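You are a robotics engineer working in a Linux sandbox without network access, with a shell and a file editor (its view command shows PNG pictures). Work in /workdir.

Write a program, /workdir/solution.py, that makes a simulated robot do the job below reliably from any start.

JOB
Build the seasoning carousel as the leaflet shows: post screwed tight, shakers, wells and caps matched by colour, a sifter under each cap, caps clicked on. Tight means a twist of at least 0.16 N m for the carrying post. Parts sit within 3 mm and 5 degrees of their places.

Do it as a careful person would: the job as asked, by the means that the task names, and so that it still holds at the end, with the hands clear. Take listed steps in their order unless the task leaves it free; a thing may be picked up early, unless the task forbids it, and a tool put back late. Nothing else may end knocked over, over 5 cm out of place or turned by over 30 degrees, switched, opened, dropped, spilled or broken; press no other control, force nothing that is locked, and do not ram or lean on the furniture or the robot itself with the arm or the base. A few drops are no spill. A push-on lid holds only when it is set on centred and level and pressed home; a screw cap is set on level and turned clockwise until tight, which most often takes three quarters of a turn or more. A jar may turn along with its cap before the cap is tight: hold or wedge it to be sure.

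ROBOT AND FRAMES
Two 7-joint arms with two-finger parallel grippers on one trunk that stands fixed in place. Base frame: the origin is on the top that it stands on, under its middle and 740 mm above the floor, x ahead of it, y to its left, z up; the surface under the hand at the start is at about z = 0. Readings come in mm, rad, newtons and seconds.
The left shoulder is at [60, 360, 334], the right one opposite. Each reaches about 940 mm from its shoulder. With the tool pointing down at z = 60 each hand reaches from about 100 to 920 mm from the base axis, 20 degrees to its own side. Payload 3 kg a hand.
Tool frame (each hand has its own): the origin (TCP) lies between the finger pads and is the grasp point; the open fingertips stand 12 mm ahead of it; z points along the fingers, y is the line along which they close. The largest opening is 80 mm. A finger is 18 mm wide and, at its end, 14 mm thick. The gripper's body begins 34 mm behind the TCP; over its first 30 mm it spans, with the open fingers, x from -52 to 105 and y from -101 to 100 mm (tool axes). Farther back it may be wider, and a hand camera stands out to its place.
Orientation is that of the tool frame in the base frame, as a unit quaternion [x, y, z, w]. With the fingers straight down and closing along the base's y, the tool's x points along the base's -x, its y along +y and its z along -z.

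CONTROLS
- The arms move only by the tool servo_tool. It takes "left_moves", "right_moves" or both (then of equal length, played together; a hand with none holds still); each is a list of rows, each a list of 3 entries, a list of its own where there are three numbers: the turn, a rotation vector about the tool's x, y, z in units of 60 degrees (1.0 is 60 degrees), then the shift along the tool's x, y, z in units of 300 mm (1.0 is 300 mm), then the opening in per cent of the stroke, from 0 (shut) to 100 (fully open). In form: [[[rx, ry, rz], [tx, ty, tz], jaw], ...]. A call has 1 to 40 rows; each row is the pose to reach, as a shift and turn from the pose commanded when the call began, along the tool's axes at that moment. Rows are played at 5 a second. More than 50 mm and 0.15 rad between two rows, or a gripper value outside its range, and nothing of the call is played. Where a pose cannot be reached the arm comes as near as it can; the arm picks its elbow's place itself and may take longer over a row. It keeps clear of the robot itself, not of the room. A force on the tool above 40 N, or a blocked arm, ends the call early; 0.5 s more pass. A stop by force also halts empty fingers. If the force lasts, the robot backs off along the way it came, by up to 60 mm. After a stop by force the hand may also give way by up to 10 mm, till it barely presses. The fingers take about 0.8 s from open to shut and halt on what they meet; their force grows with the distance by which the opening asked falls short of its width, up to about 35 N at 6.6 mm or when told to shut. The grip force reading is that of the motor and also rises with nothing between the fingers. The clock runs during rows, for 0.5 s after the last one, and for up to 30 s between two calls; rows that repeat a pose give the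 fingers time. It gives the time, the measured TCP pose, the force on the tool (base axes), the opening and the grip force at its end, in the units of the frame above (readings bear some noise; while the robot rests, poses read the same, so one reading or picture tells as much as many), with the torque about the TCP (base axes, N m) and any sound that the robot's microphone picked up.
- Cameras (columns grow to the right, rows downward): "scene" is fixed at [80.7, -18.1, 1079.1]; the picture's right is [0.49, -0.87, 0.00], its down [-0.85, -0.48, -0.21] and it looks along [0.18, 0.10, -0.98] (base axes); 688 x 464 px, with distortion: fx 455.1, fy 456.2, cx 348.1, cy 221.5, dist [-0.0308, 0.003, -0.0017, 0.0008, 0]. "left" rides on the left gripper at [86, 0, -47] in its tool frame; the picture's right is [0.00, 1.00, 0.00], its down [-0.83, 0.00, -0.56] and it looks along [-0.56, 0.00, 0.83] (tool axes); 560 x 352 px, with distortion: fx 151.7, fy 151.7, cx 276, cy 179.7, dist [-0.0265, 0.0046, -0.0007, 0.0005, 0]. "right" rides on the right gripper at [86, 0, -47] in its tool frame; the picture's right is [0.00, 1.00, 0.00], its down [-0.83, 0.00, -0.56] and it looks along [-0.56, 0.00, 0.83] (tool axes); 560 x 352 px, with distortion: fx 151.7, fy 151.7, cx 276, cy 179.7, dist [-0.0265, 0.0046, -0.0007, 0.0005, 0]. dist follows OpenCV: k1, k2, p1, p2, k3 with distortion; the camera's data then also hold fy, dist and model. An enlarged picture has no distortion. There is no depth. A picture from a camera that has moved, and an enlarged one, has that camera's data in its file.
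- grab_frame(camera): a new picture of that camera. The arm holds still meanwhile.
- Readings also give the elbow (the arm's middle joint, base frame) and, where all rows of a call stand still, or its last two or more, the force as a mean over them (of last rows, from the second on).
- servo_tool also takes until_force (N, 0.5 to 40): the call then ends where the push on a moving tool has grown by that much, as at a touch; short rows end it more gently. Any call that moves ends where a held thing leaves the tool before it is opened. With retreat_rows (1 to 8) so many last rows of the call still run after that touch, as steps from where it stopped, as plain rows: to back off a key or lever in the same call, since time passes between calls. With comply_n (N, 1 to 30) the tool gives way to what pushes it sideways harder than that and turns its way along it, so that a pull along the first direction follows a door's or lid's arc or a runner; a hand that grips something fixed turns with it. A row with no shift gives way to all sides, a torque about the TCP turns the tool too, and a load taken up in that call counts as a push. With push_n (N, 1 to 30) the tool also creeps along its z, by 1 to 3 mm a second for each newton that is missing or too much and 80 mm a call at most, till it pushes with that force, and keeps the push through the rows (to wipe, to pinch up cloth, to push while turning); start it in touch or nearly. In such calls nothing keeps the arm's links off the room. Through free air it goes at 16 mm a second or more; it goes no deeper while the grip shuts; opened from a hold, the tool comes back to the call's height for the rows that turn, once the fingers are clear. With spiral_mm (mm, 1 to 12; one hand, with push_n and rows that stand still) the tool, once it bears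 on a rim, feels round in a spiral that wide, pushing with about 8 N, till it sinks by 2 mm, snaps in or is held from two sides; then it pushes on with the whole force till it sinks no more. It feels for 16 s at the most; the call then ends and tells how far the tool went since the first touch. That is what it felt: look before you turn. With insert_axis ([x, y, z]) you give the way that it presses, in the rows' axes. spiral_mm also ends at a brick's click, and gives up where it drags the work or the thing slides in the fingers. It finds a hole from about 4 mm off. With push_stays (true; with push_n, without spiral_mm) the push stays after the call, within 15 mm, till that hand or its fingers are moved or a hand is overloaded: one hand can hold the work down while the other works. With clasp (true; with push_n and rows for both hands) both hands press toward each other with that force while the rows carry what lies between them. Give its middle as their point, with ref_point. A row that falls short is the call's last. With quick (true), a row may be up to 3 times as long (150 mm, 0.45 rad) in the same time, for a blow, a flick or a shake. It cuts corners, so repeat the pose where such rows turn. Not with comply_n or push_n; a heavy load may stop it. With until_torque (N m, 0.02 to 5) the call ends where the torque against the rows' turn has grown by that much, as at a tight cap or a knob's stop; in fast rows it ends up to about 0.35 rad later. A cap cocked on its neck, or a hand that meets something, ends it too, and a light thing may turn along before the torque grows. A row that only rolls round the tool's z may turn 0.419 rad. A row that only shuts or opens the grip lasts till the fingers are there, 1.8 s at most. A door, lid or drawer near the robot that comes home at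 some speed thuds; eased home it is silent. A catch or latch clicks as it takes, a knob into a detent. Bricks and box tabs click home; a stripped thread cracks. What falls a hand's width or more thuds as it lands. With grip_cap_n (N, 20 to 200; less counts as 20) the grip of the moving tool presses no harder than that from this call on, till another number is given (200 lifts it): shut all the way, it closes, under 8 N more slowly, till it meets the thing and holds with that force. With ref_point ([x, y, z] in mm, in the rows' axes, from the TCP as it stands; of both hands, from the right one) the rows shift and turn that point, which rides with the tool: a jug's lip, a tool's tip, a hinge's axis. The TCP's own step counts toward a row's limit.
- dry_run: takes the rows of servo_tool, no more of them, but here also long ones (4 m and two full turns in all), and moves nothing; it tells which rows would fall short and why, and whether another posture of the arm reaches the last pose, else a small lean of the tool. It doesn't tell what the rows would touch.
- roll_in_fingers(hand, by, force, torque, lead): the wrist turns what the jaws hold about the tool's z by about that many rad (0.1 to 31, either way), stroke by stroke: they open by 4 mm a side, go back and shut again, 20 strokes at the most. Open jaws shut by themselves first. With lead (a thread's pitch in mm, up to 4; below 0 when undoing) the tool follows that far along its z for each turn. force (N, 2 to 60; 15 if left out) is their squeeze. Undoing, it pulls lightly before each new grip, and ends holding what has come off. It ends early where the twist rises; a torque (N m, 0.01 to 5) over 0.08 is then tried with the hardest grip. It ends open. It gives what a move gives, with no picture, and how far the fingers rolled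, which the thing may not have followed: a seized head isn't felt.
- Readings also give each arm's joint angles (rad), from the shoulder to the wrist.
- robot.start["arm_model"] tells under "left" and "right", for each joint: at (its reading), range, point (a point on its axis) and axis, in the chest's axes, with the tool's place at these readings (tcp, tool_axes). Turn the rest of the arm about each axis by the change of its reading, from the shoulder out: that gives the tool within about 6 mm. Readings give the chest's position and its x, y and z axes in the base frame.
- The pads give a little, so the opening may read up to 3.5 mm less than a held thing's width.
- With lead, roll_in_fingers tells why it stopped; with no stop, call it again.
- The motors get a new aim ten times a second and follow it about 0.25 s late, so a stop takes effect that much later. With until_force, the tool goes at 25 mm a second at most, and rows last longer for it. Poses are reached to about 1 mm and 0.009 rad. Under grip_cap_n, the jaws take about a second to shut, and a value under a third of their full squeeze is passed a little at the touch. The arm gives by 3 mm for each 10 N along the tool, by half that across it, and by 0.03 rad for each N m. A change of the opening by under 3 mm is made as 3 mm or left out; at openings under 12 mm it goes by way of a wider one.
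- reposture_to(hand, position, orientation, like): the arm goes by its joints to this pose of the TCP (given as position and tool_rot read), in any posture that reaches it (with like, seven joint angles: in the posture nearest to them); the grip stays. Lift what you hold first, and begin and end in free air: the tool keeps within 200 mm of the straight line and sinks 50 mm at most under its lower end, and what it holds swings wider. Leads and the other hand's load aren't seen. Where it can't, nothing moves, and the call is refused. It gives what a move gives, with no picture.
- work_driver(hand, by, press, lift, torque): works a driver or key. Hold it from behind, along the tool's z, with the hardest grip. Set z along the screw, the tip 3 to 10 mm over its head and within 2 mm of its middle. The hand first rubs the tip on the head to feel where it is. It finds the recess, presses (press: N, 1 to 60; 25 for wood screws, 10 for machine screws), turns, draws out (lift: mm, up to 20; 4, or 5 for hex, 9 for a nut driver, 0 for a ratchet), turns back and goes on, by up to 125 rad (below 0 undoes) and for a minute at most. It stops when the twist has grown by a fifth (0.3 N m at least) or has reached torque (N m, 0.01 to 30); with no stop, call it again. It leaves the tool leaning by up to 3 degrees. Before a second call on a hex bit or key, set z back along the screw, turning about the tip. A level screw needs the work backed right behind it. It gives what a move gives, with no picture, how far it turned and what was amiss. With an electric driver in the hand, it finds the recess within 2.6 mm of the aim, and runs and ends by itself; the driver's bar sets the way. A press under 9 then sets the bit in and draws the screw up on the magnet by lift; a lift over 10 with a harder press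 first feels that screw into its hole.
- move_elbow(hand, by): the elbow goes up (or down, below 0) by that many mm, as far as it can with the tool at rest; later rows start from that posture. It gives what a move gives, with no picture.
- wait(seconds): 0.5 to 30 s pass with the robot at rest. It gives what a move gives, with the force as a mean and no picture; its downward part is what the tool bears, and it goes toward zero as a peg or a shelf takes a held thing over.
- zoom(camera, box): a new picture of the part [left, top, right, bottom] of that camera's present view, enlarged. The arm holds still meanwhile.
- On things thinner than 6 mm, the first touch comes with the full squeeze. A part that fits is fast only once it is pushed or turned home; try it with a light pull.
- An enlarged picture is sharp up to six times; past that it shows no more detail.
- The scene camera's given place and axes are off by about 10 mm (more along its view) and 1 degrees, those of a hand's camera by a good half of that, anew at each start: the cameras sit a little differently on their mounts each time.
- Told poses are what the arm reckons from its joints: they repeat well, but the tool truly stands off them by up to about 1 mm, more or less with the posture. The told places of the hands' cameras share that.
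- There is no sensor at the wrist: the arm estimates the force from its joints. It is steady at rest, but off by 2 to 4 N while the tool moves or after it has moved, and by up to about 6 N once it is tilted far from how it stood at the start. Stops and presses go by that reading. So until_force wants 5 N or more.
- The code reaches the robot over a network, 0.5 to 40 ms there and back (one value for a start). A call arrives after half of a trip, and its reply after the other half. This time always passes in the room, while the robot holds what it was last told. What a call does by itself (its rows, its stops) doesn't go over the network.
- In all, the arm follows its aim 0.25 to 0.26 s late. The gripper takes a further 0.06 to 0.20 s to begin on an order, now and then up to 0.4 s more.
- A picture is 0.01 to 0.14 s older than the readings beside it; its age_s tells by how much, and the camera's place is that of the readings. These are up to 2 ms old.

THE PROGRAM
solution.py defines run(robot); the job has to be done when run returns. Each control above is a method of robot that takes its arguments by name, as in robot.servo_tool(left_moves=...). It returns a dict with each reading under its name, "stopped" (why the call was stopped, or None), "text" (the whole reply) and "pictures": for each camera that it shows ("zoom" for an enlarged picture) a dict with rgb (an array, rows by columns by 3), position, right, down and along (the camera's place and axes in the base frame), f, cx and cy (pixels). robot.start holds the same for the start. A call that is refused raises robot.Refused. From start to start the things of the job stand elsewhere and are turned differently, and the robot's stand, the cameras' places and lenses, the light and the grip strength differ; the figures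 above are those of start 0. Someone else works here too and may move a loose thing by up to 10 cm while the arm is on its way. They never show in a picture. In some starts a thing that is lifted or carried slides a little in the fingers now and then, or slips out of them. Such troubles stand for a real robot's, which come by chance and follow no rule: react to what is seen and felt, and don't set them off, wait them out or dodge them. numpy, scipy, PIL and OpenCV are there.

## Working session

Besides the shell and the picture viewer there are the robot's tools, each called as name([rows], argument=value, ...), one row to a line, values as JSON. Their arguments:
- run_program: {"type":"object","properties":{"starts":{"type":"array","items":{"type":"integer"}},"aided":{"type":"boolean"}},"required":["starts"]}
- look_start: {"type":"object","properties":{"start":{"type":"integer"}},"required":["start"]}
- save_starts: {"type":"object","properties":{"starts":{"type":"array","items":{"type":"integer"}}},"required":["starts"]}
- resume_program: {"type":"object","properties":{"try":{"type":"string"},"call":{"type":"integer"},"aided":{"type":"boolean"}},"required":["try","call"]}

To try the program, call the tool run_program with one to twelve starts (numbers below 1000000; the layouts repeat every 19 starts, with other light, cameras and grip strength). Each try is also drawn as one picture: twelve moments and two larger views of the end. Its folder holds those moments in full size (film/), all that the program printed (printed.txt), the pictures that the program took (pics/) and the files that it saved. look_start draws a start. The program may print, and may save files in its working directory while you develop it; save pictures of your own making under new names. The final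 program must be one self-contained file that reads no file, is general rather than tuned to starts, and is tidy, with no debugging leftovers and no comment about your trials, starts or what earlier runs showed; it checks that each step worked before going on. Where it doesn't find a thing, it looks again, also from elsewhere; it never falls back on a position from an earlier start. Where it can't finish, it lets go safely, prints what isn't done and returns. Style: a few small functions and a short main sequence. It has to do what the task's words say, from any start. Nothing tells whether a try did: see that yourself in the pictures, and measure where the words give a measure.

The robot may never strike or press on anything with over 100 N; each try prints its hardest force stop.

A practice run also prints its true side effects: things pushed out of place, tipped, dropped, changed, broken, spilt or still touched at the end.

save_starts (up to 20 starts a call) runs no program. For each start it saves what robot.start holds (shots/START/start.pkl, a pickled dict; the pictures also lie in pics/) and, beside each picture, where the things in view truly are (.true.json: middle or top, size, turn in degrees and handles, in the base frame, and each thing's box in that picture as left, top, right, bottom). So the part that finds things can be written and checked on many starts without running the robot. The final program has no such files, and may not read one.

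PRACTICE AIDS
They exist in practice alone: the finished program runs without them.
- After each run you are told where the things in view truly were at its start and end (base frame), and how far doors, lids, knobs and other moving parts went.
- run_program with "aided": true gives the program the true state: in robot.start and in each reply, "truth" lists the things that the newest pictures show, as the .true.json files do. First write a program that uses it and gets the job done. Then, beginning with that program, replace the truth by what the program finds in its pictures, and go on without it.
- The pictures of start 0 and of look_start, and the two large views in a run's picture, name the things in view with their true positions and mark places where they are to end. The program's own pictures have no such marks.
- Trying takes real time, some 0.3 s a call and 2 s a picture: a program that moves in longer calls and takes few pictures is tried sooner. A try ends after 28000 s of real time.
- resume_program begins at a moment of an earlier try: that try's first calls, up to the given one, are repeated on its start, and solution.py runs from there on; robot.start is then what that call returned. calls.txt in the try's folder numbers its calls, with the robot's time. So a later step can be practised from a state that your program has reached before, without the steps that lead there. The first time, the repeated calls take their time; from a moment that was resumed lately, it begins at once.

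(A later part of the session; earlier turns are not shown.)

```bash
cd /workdir && cat src/f_survey.py src/g_close.py
```

```text
# ---------------------------------------------------------------- looking round

def joint_score(views, outline, bases, slack):
    """An outline's score over those of the views that show each base."""
    total, count = np.zeros(len(bases)), np.full(len(bases), 0.3)
    for view in views:
        shown = view.shows(bases + max(rim[1] for rim in outline.rims) * UP, 20) & view.shows(bases, 20)
        if shown.any():
            total[shown] += outline_score(view, outline, bases[shown], slack=slack)
            count[shown] += 1
    return total / count


def likely_places(views, outline, room, count):
    """The best (score, base) of an outline on the table."""
    xs, ys = np.arange(50, 640, 5), np.arange(room.right, room.left, 5)
    bases = grid(xs, ys, [0])
    score = joint_score(views, outline, bases, 2.5)
    peaks = np.flatnonzero(score == ndimage.maximum_filter(score.reshape(len(xs), -1), 5).ravel())
    places = []
    for peak in peaks[np.argsort(-score[peaks])][:count]:
        near = around(bases[peak], 4, 1)
        fine = joint_score(views, outline, near, 1.0)
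        places.append((fine.max(), near[fine.argmax()]))
    return sorted(places, key=lambda place: -place[0])


def line_scores(views, starts, ends, slack):
    """How well straight edges between pairs of points are seen."""
    points = starts[:, None] + np.linspace(0, 1, 30)[:, None] * (ends - starts)[:, None]
    total, count = np.zeros(len(starts)), np.full(len(starts), 5.0)
    for view in views:
        shown = view.shows(points)
        total += (edge_match(view, points, (ends - starts)[:, None] / 100, slack) * shown).sum(1)
        count += shown.sum(1)
    return total / count


def table_edge(view, side):
    """The y of the first long straight edge to a side (1 or -1) of the arms, or of the last table in view."""
    y, slant = grid(side * np.arange(380, 900, 4), np.arange(-8, 9, 4)).T
    starts, ends = np.c_[np.full(len(y), 170), y - slant, 0 * y], np.c_[np.full(len(y), 480), y + slant, 0 * y]
    score = line_scores([view], starts, ends, 3.0)
    found = (score > 0.6) | ~view.shows((starts + ends) / 2, 10) | (np.abs(y) == np.abs(y).max())
    return y[found.argmax()]


def find_leaflet(views, room):
    """Finds the leaflet that leans at the back of the table by its lower edge and its sides."""
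    x, y, yaw = grid(np.arange(400, 640, 4), np.arange(room.right + 200, room.left - 200, 30), np.arange(-0.15, 0.16, 0.015)).T
    middle, half = np.c_[x, y, 0 * x], LEAFLET_WIDTH / 2 * heading(yaw + QUARTER)
    best = np.argsort(-line_scores(views, middle - half, middle + half, 3.0))[:12]
    shift = np.arange(-60, 61, 3)[:, None, None] * heading(yaw[best] + QUARTER)
    middle, half = (middle[best] + shift).reshape(-1, 3), np.tile(half[best], (len(shift), 1))
    rise = 70 * (np.cos(LEAFLET_SLOPE) * np.cross(half, UP) / norm(half)[:, None] + np.sin(LEAFLET_SLOPE) * UP)
    score = (2 * line_scores(views, middle - half, middle + half, 3.0)
             + sum(line_scores(views, corner, corner + rise, 3.0) for corner in (middle - half, middle + half))) / 4
    k = score.argmax()
    if score[k] > 0.35:
        room.leaflet = middle[k, 0] - abs(half[k, 0]) - 5, middle[k, 1] - half[k, 1] - 25, middle[k, 1] + half[k, 1] + 25


def look_from(rig, hand, point, distance, leans, yaws=np.arange(0, 360, 15)):
    """Takes the empty hand to where its camera has a point before it."""
    lens = rig.lens[hand]
    axes = np.array([tool_axes(yaw, lean) for yaw in yaws for lean in leans])
    sight = np.array([0, -0.2, 0.98]) @ lens.axes
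    go_to_any(rig, hand, point - axes @ (lens.at + distance * sight), axes)


def overview(rig, y, x, reach=100):
    """A picture of the table's whole depth, from high above."""
    hand = "left" if y > 0 else "right"
    look_from(rig, hand, np.array([x, y, 0]), 430, [22], [180, 172, 188])
    return photograph(rig, hand, np.array([(x - 280, y - reach, 0), (x + 300, y + reach, 0)]))


def find_foot(view, near, reach):
    """The foot's place as one picture shows it, its height taken from its size."""
    bases = around(near, reach, 2)
    base = bases[outline_score(view, FOOT.outline, bases, slack=2).argmax()]
    sight = (view.eye - base) / norm(view.eye - base)
    bases = np.concatenate([around(base + nearer * sight, 3, 1) for nearer in np.arange(-24, 25, 2)])
    base = bases[outline_score(view, FOOT.outline, bases, slack=0.6).argmax()]
    return fit_outlines(lambda place: [(view, FOOT.outline, place, UP)], base, [5, 5, 8], (1.5, 1.0, 0.7))


def fit_mount(views, bases, high):
    """The error of a camera's mount and the foot's place that make the views agree, and how well they do.

    The arm errs a little differently in the high views than in the low ones.
    """
    def scene(values):
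        for view in views:
            view.place(values[:6])
        return [(view, FOOT.outline, np.append(values[6:8] + up * values[8:], 0), UP) for view, up in zip(views, high)]

    def misses(values):
        gaps = [view.eye + seen @ view.axes - base for (view, _, base, _), seen in zip(scene(values), sights)]
        return np.concatenate([*gaps, (values - start) / spread / 4])

    start, spread = np.r_[np.zeros(6), bases[0][:2], 0, 0], np.array([6, 6, 8, 0.01, 0.01, 0.01, 20, 20, 0.7, 0.7])
    sights = [view.axes @ (base - view.eye) for view, base in zip(views, bases)]
    rough = least_squares(misses, start, x_scale=spread, loss="soft_l1").x
    values, share = fit_outlines(scene, rough, spread, (1.5, 1.0, 0.7, 0.7))
    return values[:6], np.append(values[6:8], 0), share


def calibrate(rig, hand, foot):
    """Finds the error of a camera's mount: the wrist rolls the camera round the foot at two heights."""
    views, bases, high = [], [], []
    axes = tool_axes(np.arange(0, 360, 30), 0)
    for up, offset in enumerate([(0, 0, 150), (50, 0, 290)]):
        go_to_any(rig, hand, np.tile(foot.base + offset, (len(axes), 1)), axes, spare=20)
        for roll in np.linspace(JOINT_LOW[6] + 0.5, JOINT_HIGH[6] - 0.5, 4)[::-1 if up else 1]:
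            try:
                travel(rig, hand, [np.append(rig.joints(hand)[:6], roll)])
            except Trouble:
                continue
            view = photograph(rig, hand, drum(foot.base, 100, 30))
            base, share = find_foot(view, foot.base, 36)
            if share > 0.3:
                views, bases, high = views + [view], bases + [base], high + [up]
    if len(views) < 6:
        raise Trouble(f"the {hand} camera has too few views of the foot")
    rig.mount[hand], foot.base, share = fit_mount(views, bases, high)
    if share < 0.35:
        raise Trouble(f"the {hand} camera's views of the foot do not agree")


def find_room(rig):
    """Finds the table's edges, the leaflet and the foot."""
    room, views = rig.room, []
    for y in np.array([150, -150]) + rig.random.uniform(-30, 30):
        views.append(overview(rig, y, 330, 900))
    room.left, room.right = table_edge(views[0], 1), table_edge(views[1], -1)
    find_leaflet(views, room)
    score, base = likely_places(views, FOOT.outline, room, 3)[0]
    if score < 0.4:
        raise Trouble("the foot was not found")
    room.parts = [Part(FOOT, base, mounted=True)]


def pick_out(views, room, wanted):
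    """Loose parts that the views show, up to so many of each kind; the surest are taken first."""
    places = [(score + (kind is TURNTABLE), kind, base) for kind, count in wanted.items() if count
              for score, base in likely_places(views, kind.outline, room, count + 14) if score > kind.least_score]
    found = []
    for _, kind, base in sorted(places, key=lambda place: -place[0]):
        taken = [(part.base, part.kind.radius) for part in room.mounted() + found] + ROBOT_FEET
        if (sum(part.kind is kind for part in found) < wanted[kind]
                and all(norm((base - other)[:2]) > radius + min(kind.radius - 8, 40) for other, radius in taken)):
            found.append(Part(kind, base))
    for kind in (SHAKER, CAP):
        coloured = [part for part in found if part.kind is kind]
        names = [name for name in COLOURS if not room.find(kind, name, mounted=True)]
        for part, name in zip(coloured, deal_colours([paint_of(views, kind, part.base) for part in coloured], names)):
            part.colour = name
    return found


def survey(rig):
    """Looks over the table for all parts that are not mounted yet, again from elsewhere while any is missing."""
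    room, views = rig.room, []
    room.clutter = Room.clutter
    wanted = {kind: kind.count - sum(part.kind is kind for part in room.mounted()) for kind in LOOSE_KINDS}
    for x, count in (330, 4), (420, 5), (250, 3):
        for y in np.linspace(room.left - 220, room.right + 220, count) + rig.random.uniform(-25, 25):
            try:
                views.append(overview(rig, y, x))
            except Trouble:
                continue
        found = pick_out(views, room, wanted)
        if len(found) == sum(wanted.values()):
            break
    find_leaflet(views, room)
    room.parts, room.clutter, room.surveyed = room.mounted() + found, 0.0, True


# ---------------------------------------------------------------- looking closely

def locate(view, part, reach=12.0, rise=0.5):
    """Puts a part's base where the picture shows it, near where it was thought to be."""
    outline = part.kind.close_outline
    bases = around(part.base, reach, 1.5)
    bases = around(bases[outline_score(view, outline, bases, slack=1.2).argmax()], 2, 0.5)
    base = bases[outline_score(view, outline, bases, slack=0.4).argmax()]
    base, share = fit_outlines(lambda place: [(view, outline, place, UP)], base, [3, 3, rise], (1.2, 0.8, 0.6))
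    if share < 0.5 * part.kind.least_score:
        raise Lost(f"the {part} is not where it was")
    part.base = np.append(base[:2], part.base[2])
    return base


def look_at(rig, hand, part):
    view = photograph(rig, hand, drum(part.base, part.kind.radius + 20, part.kind.height))
    return locate(view, part)


def fit_hold(view, hold, point, axes):
    """How a part lies in the fingers of a tool at a pose, and the share of its outline that is seen."""
    outline, middle = hold.part.kind.close_outline, hold.part.kind.tips + 8

    def bases(pivots, lean):
        return pivots - middle * tool_axes(0, lean)[2]

    def placed(pivots, lean):
        return point + bases(pivots, lean) @ axes.T, axes @ tool_axes(0, lean)[2]

    def best_near(values, shifts, sideways, tilts, slack):
        pivots, leans = values[:3] + grid(shifts, sideways, shifts), values[3] + tilts
        score = np.array([outline_match(view, outline, *placed(pivots, lean), slack)[0] for lean in leans])
        i, j = np.unravel_index(score.argmax(), score.shape)
        return np.append(pivots[j], leans[i])

    values = np.append(hold.base + middle * hold.axis(), hold.lean)
    values = best_near(values, np.arange(-12, 12.1, 1.5), [0], np.arange(-12, 12.1, 3), 1.0)
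    values = best_near(values, np.arange(-2, 2.1, 0.5), np.arange(-2, 2.1, 0.67), np.arange(-3, 3.1, 1.5), 0.4)
    values, share = fit_outlines(lambda values: [(view, outline, *placed(values[:3], values[3]))],
                                 values, [3, 1.5, 3, 3], (1.0, 0.6, 0.5))
    return Hold(hold.part, bases(values[:3], values[3]), values[3]), share


def look_at_hold(rig, hand):
    """Measures how the part lies in the fingers."""
    hold = rig.hold[hand]
    corners = (hold.balls()[:, None, :3] + 20 * np.r_[np.eye(3), -np.eye(3)]).reshape(-1, 3)
    view = photograph(rig, hand, rig.point(hand) + corners @ rig.axes(hand).T)
    seen, share = fit_hold(view, hold, rig.point(hand), rig.axes(hand))
    if share < 0.5 * hold.part.kind.least_score:
        raise Trouble(f"the {hold.part} lies askew in the fingers")
    rig.hold[hand] = seen


def find_wells(rig):
    """Finds the five wells of the mounted turntable and their colours."""
    table = rig.room.find(TURNTABLE, mounted=True)[0]
    hand = "left" if table.base[1] < 0 else "right"
    look_from(rig, hand, table.base, 300, [22, 10, 34])
    view = photograph(rig, hand, drum(table.base, 115, 20))
    locate(view, table)
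    rings = table.base + WELL_CIRCLE * heading(np.radians(np.arange(360)))
    score = outline_score(view, WELL.outline, rings).reshape(5, 72).mean(0)
    if score.max() < 0.4:
        raise Trouble("the wells were not found")
    bases = rings[score.argmax()::72]
    colours = deal_colours([paint_of([view], WELL, base) for base in bases])
    rig.room.parts += [Part(WELL, base, colour, True) for base, colour in zip(bases, colours)]


def look_at_seat(rig, hand, under):
    """Measures the place of the mounted part that the next one goes on; the turntable may have turned a little."""
    was = under.base
    look_at(rig, hand, under)
    if under.colour:
        centre = rig.room.find(TURNTABLE, mounted=True)[0].base
        spin = turn(2, np.angle(complex(*(under.base - centre)[:2]) / complex(*(was - centre)[:2])))
        for part in rig.room.mounted():
            if part.colour and part is not under:
                part.base = centre + spin @ (part.base - centre)
```

```bash
cd /workdir && cat src/h_plan.py src/i_hands.py
```

```text
# ---------------------------------------------------------------- planning a move

BACK_OFF = 75.0
SPARE_GAP = 10.0
LEAN_COST = {0: 0.0, -15: 0.2, 15: 0.2, 30: 0.3, 45: 0.7, 60: 1.4}
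Move = namedtuple("Move", "cost hand hold pick place")


def planned_hold(part, lean, seat=True):
    """For a move on the table the fingers take a low part as far down as they can."""
    tips = part.kind.tips if seat or part.kind.height > 25 else 1.5
    height = tips + 12 * np.cos(np.radians(lean)) + 9 * abs(np.sin(np.radians(lean)))
    return Hold(part, -height * tool_axes(0, lean)[2], lean)


def hold_cost(hold):
    """Leaning fingers have only their corners on a low part."""
    covered = hold.part.kind.height + hold.base @ hold.axis() + 15
    return LEAN_COST[hold.lean] + 3 * (hold.lean > 30 and covered < 10)


def stops(hold, base, axes):
    """The tool's points with the part at a base: there, straight over it, and backed off for a look."""
    grip = base - axes @ hold.base
    over = grip + hold.part.kind.lift * UP
    return grip, over, over - BACK_OFF * axes[..., 2]


def glide_gaps(rig, hand, hold, q, load=NO_LOAD, keep=14.0):
    """The least gaps along runs of postures (n by steps by 7), with the fingers open round the part."""
    gaps = rig.gaps(hand, q.reshape(-1, 7), hold.part.kind.width + SPARE_GAP, load, (hold.part,), keep, PARKED)
    return np.reshape(gaps, (2, *q.shape[:2])).min(2)


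def glide_in(hand, q, hold, base, axes):
    """The postures passed from q by way of the stop over a base down to it."""
    grip, over, _ = stops(hold, base, axes)
    above = follow(hand, q, over, axes, 4)
    return np.concatenate([q[:, None], above, follow(hand, above[:, -1], grip, axes, 3)], 1)


def reaches(rig, hand, hold, base, most=250):
    """Postures at the look stop from which the hand can glide in to the base, and what each costs."""
    axes = tool_axes(np.arange(0, 360, 7.5), hold.lean)
    grip, over, back = stops(hold, base, axes)
    q, index = postures(hand, grip, axes, 24)
    if len(q):
        arm, parts = glide_gaps(rig, hand, hold, q[:, None])
        good = rig.random.permutation(np.flatnonzero((arm > 1) & (parts > 2)))[:most]
        q, index = q[good], index[good]
    if not len(q):
        return q, np.zeros(0)
    for stop in (over, back):
        q = follow(hand, q, stop[index], axes[index], 3)[:, -1]
    run = glide_in(hand, q, hold, base, axes[index])
    swing = np.abs(np.diff(run, axis=1)).max((1, 2))
    arm, parts = glide_gaps(rig, hand, hold, run)
    loaded = glide_gaps(rig, hand, hold, run[:, :4], hold.balls())[1]
    end_arm, end_parts = rig.gaps(hand, q, FULL_GAP, hold.balls(), (hold.part,), other=PARKED)
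    good = (arm > 1) & (parts > 2) & (loaded > 4) & (end_arm > 1) & (end_parts > 8) & (swing < 0.22)
    good &= norm(tool_pose(hand, q)[0] - back[index]) < 2
    cost = 0.06 * (25 - np.minimum(arm, end_arm)).clip(0) + 0.2 * (12 - parts).clip(0) + 3 * swing
    return q[good], cost[good]


def pair_up(rig, hand, hold, picks, places):
    """The cheapest pick and place between which there is a way for the part; None if there is none."""
    (pick_q, pick_cost), (place_q, place_cost) = picks, places
    cost = (pick_cost + 0.1 * joint_distance(rig.joints(hand), pick_q))[:, None] + place_cost
    cost += 0.5 * joint_distance(pick_q[:, None], place_q)
    for _ in range(3 if cost.size else 0):
        i, j = np.unravel_index(cost.argmin(), cost.shape)
        if plan_way(rig, hand, pick_q[i], place_q[j], hold.balls(), PARKED):
            return Move(cost[i, j] + hold_cost(hold), hand, hold, pick_q[i], place_q[j])
        cost[np.ix_(joint_distance(pick_q[i], pick_q) < 1, joint_distance(place_q[j], place_q) < 1)] += 10
    return None


def plan_move(rig, part, goal):
    """A hand, a hold and postures that take a part to a goal in one go; None if there are none."""
    def guess(hand, hold):
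        away = [norm((base - ARM_FOOT * MIRROR[hand])[:2]) for base in (part.base, goal)]
        return hold_cost(hold) + sum(max(abs(d - 480) - 200, 0) for d in away) / 150

    best = None
    holds = [planned_hold(part, lean, goal[2] > 0) for lean in ([0] if part.kind in (TURNTABLE, POST) else LEAN_COST)]
    for hand, hold in sorted(itertools.product(HANDS, holds), key=lambda choice: guess(*choice)):
        if best and best.cost < guess(hand, hold) + 1.2:
            break
        picks = reaches(rig, hand, hold, part.base)
        move = len(picks[0]) and pair_up(rig, hand, hold, picks, reaches(rig, hand, hold, goal))
        if move and (not best or move.cost < best.cost):
            best = move
    return best


def free_spots(room, part, near):
    """Bare places on the table for a part, the roomy and near ones first."""
    spots = grid(np.arange(200, 480, 20), np.arange(room.right + 100, room.left - 100, 20), [0])
    balls, radii = spots[:, None] + 12 * UP, np.array([part.kind.radius])
    foot = room.find(FOOT, mounted=True)[0]
    gap = np.minimum.reduce([room.part_gap(balls, radii, (part,)), room.fixed_gap(balls, radii) - 30,
                             norm(spots - foot.base) - TURNTABLE.radius - part.kind.radius - 15])
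    from_arms = np.min([norm(spots - place) for place, _ in ROBOT_FEET[1:]], 0)
    cost = norm(spots - near) / 200 + (60 - gap).clip(0) / 15 + (300 - from_arms).clip(0) / 40
    chosen = []
    for k in np.argsort(cost):
        if gap[k] > 12 and all(norm(spots[k] - other) > 70 for other in chosen):
            chosen.append(spots[k])
    return chosen[:6]


# ---------------------------------------------------------------- handling

TOUCH, GUARD = 7.0, 12.0


def holds(rig, hand):
    return rig.hold[hand] is not None and -5 < rig.width(hand) - rig.hold[hand].part.kind.width < 2.5


def check_held(rig, hand):
    if rig.hold[hand] and not holds(rig, hand):
        raise Lost(f"the {rig.hold[hand].part} is not held")


def approach(rig, hand, point, axes):
    """A slow glide that is to meet nothing."""
    reply = rig.glide(hand, point, axes, 5.0, until_force=GUARD)
    check_held(rig, hand)
    if reply["stopped"]:
        raise Lost(f"the {hand} hand met something")
    if norm(rig.point(hand) - point) > 4:
        raise Trouble(f"the {hand} hand fell short")


@contextmanager
def close_work(rig, hand, postures):
    """Goes to a look stop; whatever happens then, the hand rises straight up and comes back there."""
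    park(rig, OTHER[hand])
    travel(rig, hand, postures)
    check_held(rig, hand)
    stop, axes = rig.point(hand), rig.axes(hand)
    try:
        yield
    finally:
        for _ in range(3):
            rise = stop[2] + BACK_OFF * axes[2, 2] - rig.point(hand)[2]
            if rise > 3:
                rig.glide(hand, rig.point(hand) + rise * UP, step=8.0)
        for _ in range(3):
            if norm(stop - rig.point(hand)) > 5:
                rig.glide(hand, stop, axes, 15.0)


def way_in(rig, hand, hold, base):
    """The tool's axes and its stops at and over a base, if the hand can glide there from where it is."""
    axes = tool_axes(rig.yaw(hand), hold.lean)
    run = glide_in(hand, rig.joints(hand)[None], hold, base, axes)
    arm, parts = glide_gaps(rig, hand, hold, run, keep=0.0)
    if arm[0] < -8 or parts[0] < -1:
        raise Trouble(f"no clear way in for the {hold.part}")
    return axes, *stops(hold, base, axes)[:2]


def pick(rig, move):
    hand, hold, part = move.hand, move.hold, move.hold.part
    with close_work(rig, hand, [move.pick] * 2):
        look_at(rig, hand, part)
        axes, _, over = way_in(rig, hand, hold, part.base)
        rig.jaw[hand] = part.kind.width + SPARE_GAP
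        approach(rig, hand, over, axes)
        look_at(rig, hand, part)
        axes, grip, over = way_in(rig, hand, hold, part.base)
        if norm(over - rig.point(hand)) > 1.5:
            approach(rig, hand, over, axes)
        approach(rig, hand, grip, axes)
        rig.set_jaw(hand, 0)
        rig.hold[hand] = hold
        if not holds(rig, hand):
            let_go(rig, hand)
            raise Lost(f"the fingers missed the {part}")
        rig.room.parts.remove(part)
    check_held(rig, hand)


def lower(rig, hand, base, beyond=4.0):
    """Takes the held part down to a base, and so far beyond, till it touches."""
    axes, grip, over = way_in(rig, hand, rig.hold[hand], base)
    approach(rig, hand, over, axes)
    rig.glide(hand, grip - beyond * UP, axes, 2.0, until_force=TOUCH)
    check_held(rig, hand)


def held_base(rig, hand):
    return rig.point(hand) + rig.axes(hand) @ rig.hold[hand].base


def has_arrived(rig, hand, base):
    """Whether the held part is down at a base, as a new picture shows it."""
    look_at_hold(rig, hand)
    return held_base(rig, hand)[2] < base[2] + 2.5


def let_go(rig, hand):
    """Opens the fingers; the part is taken to stay where it was held."""
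    part = rig.hold[hand].part
    part.base = held_base(rig, hand)
    rig.set_jaw(hand, part.kind.width + SPARE_GAP)
    rig.hold[hand] = None
    if part not in rig.room.parts:
        rig.room.parts.append(part)


def feel_in(rig, hand):
    """Feels for the seat in a small spiral."""
    down = (-rig.axes(hand)[2]).tolist()
    rig.glide(hand, rig.point(hand), rest=2, push_n=8, spiral_mm=3, insert_axis=down)
    check_held(rig, hand)


def slide_on(rig, hand, seat):
    drop = rig.hold[hand].part.kind.drop
    lower(rig, hand, seat, 0.0 if drop else 4.0)
    if not has_arrived(rig, hand, seat):
        feel_in(rig, hand)
        lower_on(rig, hand, seat, 0.0 if drop else 4.0)
        return has_arrived(rig, hand, seat)
    return True


def lower_on(rig, hand, seat, beyond):
    rig.glide(hand, rig.point(hand) + (seat[2] - beyond - held_base(rig, hand)[2]) * UP, step=2.0, until_force=TOUCH)


def screw_on(rig, hand, seat):
    """Screws the post down tight; if it does not get there, it is unscrewed and held again."""
    lower(rig, hand, seat)
    rig.jaw[hand] = POST.width + SPARE_GAP
    for _ in range(3):
        if "torque asked" in rig.call("roll_in_fingers", hand=hand, by=31, force=20, torque=0.3, lead=1.25)["text"]:
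            if has_arrived(rig, hand, seat):
                return True
            break
    rig.call("roll_in_fingers", hand=hand, by=-31, force=40, lead=-1.25)
    rig.set_jaw(hand, 0)
    return False


def click_on(rig, hand, seat):
    lower(rig, hand, seat)
    rig.glide(hand, rig.point(hand) - 14 * UP, None, 1.5, until_force=30)
    return True


def seat_of(room, kind, colour):
    """The mounted part that a kind goes on, and the base at which it is let go there."""
    under = room.find(kind.under, colour, mounted=True)[0]
    return under, under.base + (kind.rise + kind.drop) * UP


def mount(rig, move, colour):
    """Picks a part up and puts it in its seat."""
    hand, part = move.hand, move.hold.part
    kind, fasten = part.kind, {POST: screw_on, CAP: click_on}.get(part.kind, slide_on)
    under = seat_of(rig.room, kind, colour)[0]
    pick(rig, move)
    for _ in range(3):
        with close_work(rig, hand, [move.place] * 2):
            if kind is not TURNTABLE:
                look_at_seat(rig, hand, under)
            look_at_hold(rig, hand)
            if fasten(rig, hand, seat_of(rig.room, kind, colour)[1]):
                let_go(rig, hand)
                break
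    else:
        raise Trouble(f"the {part} does not go into its seat")
    part.base = seat = under.base + kind.rise * UP
    seen = look_at(rig, hand, part)
    if np.abs(seen - seat).max() > 2.5:
        part.base = seen
        raise Trouble(f"the {part} does not sit in its seat")
    part.colour, part.mounted = colour, True


def put_down(rig, hand, spot, postures):
    """Sets the held part down at a spot on the table."""
    part = rig.hold[hand].part
    with close_work(rig, hand, postures):
        with suppress(Trouble):
            look_at_hold(rig, hand)
        lower(rig, hand, spot, 6.0)
        let_go(rig, hand)
    part.base = part.base * [1, 1, 0]
    look_at(rig, hand, part)


def set_aside(rig, part, near):
    for spot in free_spots(rig.room, part, near):
        move = plan_move(rig, part, spot)
        if move:
            pick(rig, move)
            return put_down(rig, move.hand, spot, [move.place] * 2)
    raise Trouble(f"the {part} is out of reach")


def free_hand(rig, hand):
    """Sets down what a hand still holds, and opens it."""
    if holds(rig, hand):
        hold = rig.hold[hand]
        for spot in free_spots(rig.room, hold.part, rig.point(hand) * [1, 1, 0]):
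            q, cost = reaches(rig, hand, hold, spot)
            if len(q):
                put_down(rig, hand, spot, q[np.argsort(cost + joint_distance(rig.joints(hand), q))][:20:4])
                break
        else:
            raise Trouble(f"there is no place to set the {hold.part} down")
    rig.hold[hand] = None
    if rig.jaw[hand] < FULL_GAP:
        rig.set_jaw(hand, FULL_GAP)


def next_move(rig, kind, colour):
    """Clears the way for a part, brings it within one hand's reach and plans its move to the seat."""
    room = rig.room
    if kind is SHAKER and not room.find(WELL, mounted=True):
        find_wells(rig)
    seat = seat_of(room, kind, colour)[1]
    if kind is TURNTABLE:
        for part in [part for part in room.parts if not part.mounted and part.kind is not TURNTABLE]:
            if norm((part.base - seat)[:2]) < kind.radius + part.kind.radius + 12:
                set_aside(rig, part, part.base)
    if not room.find(kind, colour):
        raise Lost(f"no {kind.name} was found")
    part = min(room.find(kind, colour), key=lambda part: norm(part.base - seat))
    move = plan_move(rig, part, seat)
    if not move or move.cost > 4.5:
        set_aside(rig, part, (part.base + seat) / 2 * [1, 1, 0])
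        move = plan_move(rig, part, seat)
    if not move:
        raise Trouble(f"the {part} cannot be brought to its seat")
    return move


def fit_part(rig, kind, colour):
    """One try at a step of the leaflet; a part that has gone astray calls for a new look over the table."""
    try:
        for hand in HANDS:
            free_hand(rig, hand)
        if not rig.room.surveyed:
            survey(rig)
        mount(rig, next_move(rig, kind, colour), colour)
    except Lost:
        rig.room.surveyed = False
        raise


def persist(attempts, action, *arguments):
    for _ in range(attempts - 1):
        with suppress(Trouble):
            return action(*arguments)
    return action(*arguments)


STEPS = [(BEARING, ""), (TURNTABLE, ""), (POST, "")] + list(itertools.product((SHAKER, SIFTER, CAP), COLOURS))
```

```bash
cd /workdir && cat exphead.py exp.py dev.py edit.py lg.sh ovm.sh mont.py; ls runs | tail -20; ls runs/020_start1 | head -50
```

```text
import pickle, time, traceback, os
np.set_printoptions(precision=2, suppress=True, linewidth=200)
LOG = open('log.txt', 'w'); STATE = dict(calls=0, n=0, t=0.0); os.makedirs('ov', exist_ok=True)
def note(*a):
    print('%4d %5.0f' % (STATE['calls'], STATE['t']), *a, file=LOG, flush=True)
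def extra(r):
    return ' | '.join(l for l in r['text'].split('\n') if l and not l.startswith(('left_', 'right_', 'time_s', 'chest', 'head pan')) and 'joints allow a turn' not in l)
def overlay(view, things, tag):
    im = (255 * (view.picture['rgb'][..., ::-1] / 255.) ** 0.6).astype(np.uint8)
    for t in things:
        p, n, s = outline_pixels(view, *t)
        for u in p[s][::2]:
            if np.abs(u).max() < 3000: cv2.circle(im, (int(u[0] * 16), int(u[1] * 16)), 8, (255, 0, 255), -1, cv2.LINE_AA, 4)
    STATE['n'] += 1; name = '%03d_%s' % (STATE['n'], tag.replace(' ', '_'))
    cv2.putText(im, name, (4, 14), 0, .5, (0, 255, 255)); cv2.imwrite('ov/%s.jpg' % name, im)
    pickle.dump((dict(view.picture), view.eye, view.axes, [(tuple(t[0]),) + tuple(t[1:]) for t in things]), open('ov/%s.pkl' % name, 'wb'))
    return STATE['n']
_call = Rig.call
def call(self, control, **a):
    STATE['calls'] += 1
    try: r = _call(self, control, **a)
    except Trouble as e:
        note('REFUSED', e); raise
    STATE['t'] = r.get('time_s', STATE['t'])
    opts = {k: v for k, v in a.items() if not k.endswith('_moves') and k != 'hand'}
    h = a.get('hand') or ('left' if 'left_moves' in a else 'right')
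    if control in ('roll_in_fingers',) or (r['stopped'] and opts.get('until_force') != TOUCH) or (control == 'servo_tool' and (extra(r) and not r['stopped'] or 'sound' in r['text'] or 'push_n' in opts or 'until_torque' in opts)) or (control == 'reposture_to' and 'sound' in r['text']):
        note('   ', control, h, opts if control != 'reposture_to' else '', self.point(h), 'F', np.array(r[h + '_ft_force']), 'T', np.array(r[h + '_ft_torque']), 'w', self.width(h), extra(r)[:400])
    return r
Rig.call = call
def spy(name, after):
    f = globals()[name]
    def g(*a, **k):
        t = time.time()
        try: r = f(*a, **k)
        except Trouble as e:
            note('!!', name, e); raise
        after(r, time.time() - t, *a, **k); return r
    globals()[name] = g
_fit = fit_outlines
def fit_outlines(*a, **k):
    r = _fit(*a, **k); STATE['q'] = r[1]; return r
_locate = locate
def locate(view, part, *a, **k):
    was = part.base.copy()
    try: r = _locate(view, part, *a, **k)
    except Trouble as e:
        note('!! locate', part, was, 'q %.2f' % STATE['q'], '#%d' % overlay(view, [(part.kind.close_outline, was, UP)], 'LOST ' + str(part))); raise
    note(' loc', part, r.round(1), 'd', (r - was).round(1), 'q %.2f' % STATE['q'], '#%d' % overlay(view, [(part.kind.close_outline, r, UP)], str(part))); return r
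_fit_hold = fit_hold
def fit_hold(view, h0, point, axes):
    h, q = _fit_hold(view, h0, point, axes)
    n = overlay(view, [(h.part.kind.close_outline, point + axes @ h.base, axes @ h.axis())], 'hold ' + str(h.part))
    note(' hold', h.part, np.r_[h.base - h0.base, h.lean - h0.lean].round(1), 'at', (point + axes @ h.base).round(1), 'q %.2f' % q, '#%d' % n); return h, q
spy('plan_move', lambda r, t, rig, part, goal: note('PLAN', part, part.base.round(), '->', goal.round(), r and '%s %d cost %.1f' % (r.hand, r.hold.lean, r.cost), '%.1fs' % t))
spy('lower', lambda r, t, rig, hand, base, *a: note(' lower', (held_base(rig, hand) - base).round(1), 'w', rig.width(hand)))
spy('fit_part', lambda *a: None)
spy('find_room', lambda *a: None)
spy('calibrate', lambda r, t, rig, hand, foot: note('CAL', hand, rig.mount[hand][:3], np.degrees(rig.mount[hand][3:]), foot.base))
spy('survey', lambda r, t, rig, *a: note('SURVEY', rig.room.right, rig.room.left, np.array(rig.room.leaflet), [(str(p), *p.base[:2].round().astype(int).tolist()) for p in rig.room.parts if not p.mounted], '%.0fs' % t))
KINDS = {k.name: k for k in (FOOT, WELL) + LOOSE_KINDS}
def flat(p): return (p.kind.name, p.base, p.colour, p.mounted)
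def unflat(t): return Part(KINDS[t[0]], *t[1:])
def keep_state(rig, name):
    pickle.dump(dict(parts=[flat(p) for p in rig.room.parts], room=(rig.room.right, rig.room.left, rig.room.leaflet), mount=rig.mount, calls=STATE['calls'],
                     lens={h: tuple(l) for h, l in rig.lens.items()}, jaw=rig.jaw, hold={h: o and (flat(o.part), o.base, o.lean) for h, o in rig.hold.items()},
                     read={k: v for k, v in rig.read.items() if k not in ('pictures', 'arm_model')}), open(name + '.pkl', 'wb'))
def restore(robot, s):
    rig = Rig.__new__(Rig); rig.robot = robot; rig.read = dict(s['read']); rig.room = Room(); rig.random = np.random.default_rng(1)
    rig.room.right, rig.room.left, rig.room.leaflet = s['room']; rig.room.clutter = 0.0; rig.room.surveyed = True; rig.room.parts = [unflat(t) for t in s['parts']]
    rig.mount, rig.jaw, rig.lens = s['mount'], s['jaw'], {h: Lens(*l) for h, l in s['lens'].items()}
    rig.hold = {h: o and Hold(unflat(o[0]), *o[1:]) for h, o in s['hold'].items()}; STATE['calls'] = s['calls']
    return rig
def click_on(rig, hand, seat):
    lower(rig, hand, seat)
    look_at_hold(rig, hand)
    p = rig.point(hand)
    for k in range(16):
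        r = rig.call('servo_tool', **{hand + '_moves': rig.rows(hand, rig.point(hand) - 1.5 * UP, rest=3)})
        note('push', k, rig.point(hand) - p, np.array(r[hand + '_ft_force']), rig.width(hand), extra(r))
        if r[hand + '_ft_force'][2] > 30 or r['stopped']: break
    look_at_hold(rig, hand)
    return True
def run(robot):
    rig = restore(robot, RESUME) if RESUME else Rig(robot)
    try:
        if not RESUME:
            persist(3, find_room, rig)
            for hand in ('right', 'left'): persist(3, calibrate, rig, hand, rig.room.parts[0])
        for k, (kind, colour) in enumerate(STEPS[:14]):
            if rig.room.find(kind, colour, mounted=True): continue
            keep_state(rig, 'state%02d' % k); note('STEP', k, kind.name, colour)
            persist(1 if kind is CAP else 3, fit_part, rig, kind, colour)
        keep_state(rig, 'state%02d' % (k + 1))
    except Exception:
        note(traceback.format_exc()[-500:]); print('failed'); keep_state(rig, 'failed')
import pickle, glob, json, sys, time
for f in sorted(glob.glob('/workdir/src/[a-z]_*.py')):
    exec(compile(open(f).read(), f, 'exec'))
from mont import mont
np.set_printoptions(precision=2, suppress=True, linewidth=200)
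def draw(view, things, gamma=0.6, k=2):
    im = (255*(view.picture['rgb'][...,::-1]/255.)**gamma).astype(np.uint8)
    im = cv2.resize(im,None,fx=k,fy=k,interpolation=cv2.INTER_CUBIC)
    for t in things:
        p,n,s = outline_pixels(view,*t)
        for u in p[s]:
            if np.abs(u).max()<3000: cv2.circle(im,(int(((u[0]+.5)*k-.5)*16),int(((u[1]+.5)*k-.5)*16)),14,(255,0,255),-1,cv2.LINE_AA,4)
    return im
def side_plane(view, base, half, z0, z1, k=8, gamma=0.6, axis=None):
    axis = UP if axis is None else axis
    e = view.eye - base; e = e - (e @ axis) * axis; e /= norm(e); b = np.cross(axis, e)
    u, z = np.meshgrid(np.arange(-half, half, 1 / k), np.arange(z1, z0, -1 / k))
    px = view.pixels(base + u[..., None] * b + z[..., None] * axis).astype(np.float32)
    im = cv2.remap(view.picture['rgb'][..., ::-1].copy(), px, None, cv2.INTER_CUBIC)
    im = (255 * (im / 255.) ** gamma).astype(np.uint8)
    for zz in range(int(z0), int(z1) + 1):
        y = int(round((z1 - zz) * k)); n = 14 if zz % 5 == 0 else 5
        for x in (0, int(half * k)): cv2.line(im, (x, y), (x + n, y), (0, 255, 255), 1)
        if zz % 10 == 0: cv2.putText(im, str(zz), (16, y + 4), 0, .4, (0, 255, 255))
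    for uu in range(-int(half), int(half) + 1):
        x = int(round((uu + half) * k)); cv2.line(im, (x, 0), (x, 14 if uu % 5 == 0 else 5), (0, 255, 255), 1)
        if uu % 10 == 0: cv2.putText(im, str(uu), (x - 8, 28), 0, .4, (0, 255, 255))
    return im
def top_plane(view, base, half, k=8, gamma=0.6):
    u, w = np.meshgrid(np.arange(-half, half, 1 / k), np.arange(half, -half, -1 / k))
    px = view.pixels(base + np.stack([u, w, 0 * u], -1)).astype(np.float32)
    im = cv2.remap(view.picture['rgb'][..., ::-1].copy(), px, None, cv2.INTER_CUBIC)
    im = (255 * (im / 255.) ** gamma).astype(np.uint8)
    for uu in range(-int(half), int(half) + 1):
        x = int(round((uu + half) * k)); y = int(half * k); n = 8 if uu % 5 == 0 else 3
        cv2.line(im, (x, y - n), (x, y), (0, 255, 255), 1); cv2.line(im, (y - n, x), (y, x), (0, 255, 255), 1)
        if uu % 10 == 0: cv2.putText(im, str(uu), (x - 8, y - 12), 0, .4, (0, 255, 255))
    return im
def grid_(c, half, step):
    g = np.arange(-half, half + .1, step); return c + np.stack(np.meshgrid(g, g, [0]), -1).reshape(-1, 3)
def load_state(f):
    h = open('/workdir/exphead.py').read(); g = globals(); g.setdefault('STATE', {})
    exec(h[h.index('KINDS = {'):], g)
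    return restore(None, pickle.load(open(f, 'rb')))
def load_view(f):
    pic, eye, axes, things = pickle.load(open(f, 'rb'))
    v = View(pic, np.zeros(6)); v.eye, v.axes = eye, axes
    return v, [(Outline(*t[0]),) + tuple(t[1:]) for t in things]
def tool_of(v, hand, start=1):
    class F: pass
    F.start = pickle.load(open(f'/workdir/shots/{start}/start.pkl', 'rb'))
    L = Rig(F).lens[hand]
    axes = np.array([v.picture[n] for n in ('right', 'down', 'along')]).T @ L.axes
    return v.picture['position'] - axes @ L.at, axes
def fixed_counts():
    import inspect, re
    s = open('/workdir/src/d_sight.py').read(); s = s[s.index('def outline_points'):s.index('def edge_lines')]
    s = s.replace('int(np.clip(2 * np.pi * radius / spacing, 16, 120))', '60').replace('int((top - bottom) / spacing / 1.5) + 1', '8')
    exec(s, globals())
def sub(f,a,b,n=1):
    s=open(f).read(); assert a in s,(f,a); open(f,'w').write(s.replace(a,b) if n==0 else s.replace(a,b,n))
def swap(f,name,new):
    """replace top-level def/class `name`"""
    import re
    s=open(f).read(); m=re.search(r'^(def|class) %s\b'%name,s,re.M); assert m,name
    e=re.search(r'\n\n\n(?=\S)',s[m.start():]); end=m.start()+e.start()+1 if e else len(s)
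    new=new.strip('\n')
    open(f,'w').write(s[:m.start()]+(new+'\n'+s[end:] if new else s[end+2:]))
#!/usr/bin/env python
"""lg.sh run [width] [all]: the log without the routine lines"""
import sys,glob,re
import numpy as np
w=int(sys.argv[2]) if len(sys.argv)>2 else 200; everything=len(sys.argv)>3
for d in sorted(glob.glob('/workdir/runs/%s*'%sys.argv[1])):
    print('==',d.split('/')[-1]); step=None
    for l in open(d+'/log.txt'):
        l=re.sub(r' +',' ',l.rstrip().replace('np.float64','')).replace('[ ','[').replace(' ]',']').replace("the force on the tool changed by as much as was asked; the commanded pose now lies on the row's line, as far along as the tool got",'TOUCH')
        l=re.sub(r"'insert_axis': \[[^\]]*\]",'',l)
        m=re.match(r' ?(\d+) (\d+) (.*)',l)
        if not m:
            if 'Error' in l or 'Trouble:' in l or 'Lost:' in l or everything and not re.match(r' *[~^]',l): print(l[:w])
            continue
        n,t,l=m.groups(); v=[np.array(x.split(),float) for x in re.findall(r'\[([-\d. e+]+)\]',l)]; q=re.search(r' q ([\d.]+)',l); q=q and float(q.group(1))
        if not everything:
            if l.startswith('STEP'): step=n+' '+l; continue
            if l.startswith('CAL'): continue
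            if l.startswith('SURVEY'): l='SURVEY %d'%l.count("('")
            if l.startswith('loc') and q>0.35 and abs(v[1]).max()<3.5 and abs(v[1][2])<1.2: continue
            if l.startswith('hold') and q>0.35 and abs(v[0][:3]).max()<2 and abs(v[0][3])<3: continue
            if l.startswith('lower') and abs(v[0][:2]).max()<1.5 and abs(v[0][2])<1.5: continue
            if l.startswith('PLAN') and 'None' not in l and float(re.search(r'cost ([\d.]+)',l).group(1))<3.5: continue
            if l.startswith('roll'): l='roll '+l[l.index('fingers rolled'):] if 'fingers rolled' in l else l
            if step: print(step); step=None
        print(n,l[:w])
#!/bin/sh
# ovm.sh run first last [cols] [scale]
python - "$@" <<'P'
import sys,glob,os
from mont import mont
r=glob.glob('runs/%s*'%sys.argv[1])[0]; a=sys.argv[2]
if ',' in a: ks=[int(x) for x in a.split(',') if x]; rest=sys.argv[3:]
else: ks=range(int(a),int(sys.argv[3])+1); rest=sys.argv[4:]
fs=[f for f in sorted(glob.glob(r+'/ov/*.jpg')) if int(os.path.basename(f)[:3]) in ks]
mont(fs,'tmp/m.png',int(rest[0]) if rest else 3,float(rest[1]) if len(rest)>1 else 1.0)
P
import sys, cv2, numpy as np
def mont(files, out, cols=2, scale=1.0, rot=False, gamma=1.0):
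    ims=[cv2.imread(f) if isinstance(f,str) else f for f in files]
    if rot: ims=[i[::-1,::-1].copy() for i in ims]
    if gamma!=1: ims=[(255*(i/255.)**gamma).astype(np.uint8) for i in ims]
    ims=[cv2.resize(i,None,fx=scale,fy=scale,interpolation=cv2.INTER_CUBIC if scale>1 else cv2.INTER_AREA) for i in ims]
    h=max(i.shape[0] for i in ims); w=max(i.shape[1] for i in ims)
    rows=(len(ims)+cols-1)//cols
    M=np.zeros((rows*h,cols*w,3),np.uint8)
    for k,i in enumerate(ims):
        M[k//cols*h:k//cols*h+i.shape[0],k%cols*w:k%cols*w+i.shape[1]]=i
    cv2.imwrite(out,M)
if __name__=='__main__':
    import argparse
    ap=argparse.ArgumentParser(); ap.add_argument('out'); ap.add_argument('files',nargs='+')
    ap.add_argument('-c',type=int,default=2); ap.add_argument('-s',type=float,default=1.0); ap.add_argument('-r',action='store_true'); ap.add_argument('-g',type=float,default=1.0)
    a=ap.parse_args(); mont(a.files,a.out,a.c,a.s,a.r,a.g)
009_start13
009_start3
009_start6
009_start9
010_start1
011_start1
012_start1
013_start0
013_start1
014_start1
015_start1
016_start1
017_start1
018_start1
019_start1
019_start2
020_start1
020_start2
020_start3
020_start4
calls.txt
failed.pkl
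film
film.png
log.txt
ov
pics
printed.txt
solution.py
state00.pkl
state01.pkl
state02.pkl
state03.pkl
state04.pkl
state05.pkl
state06.pkl
state07.pkl
state08.pkl
state09.pkl
state10.pkl
state11.pkl
state12.pkl
state13.pkl
```

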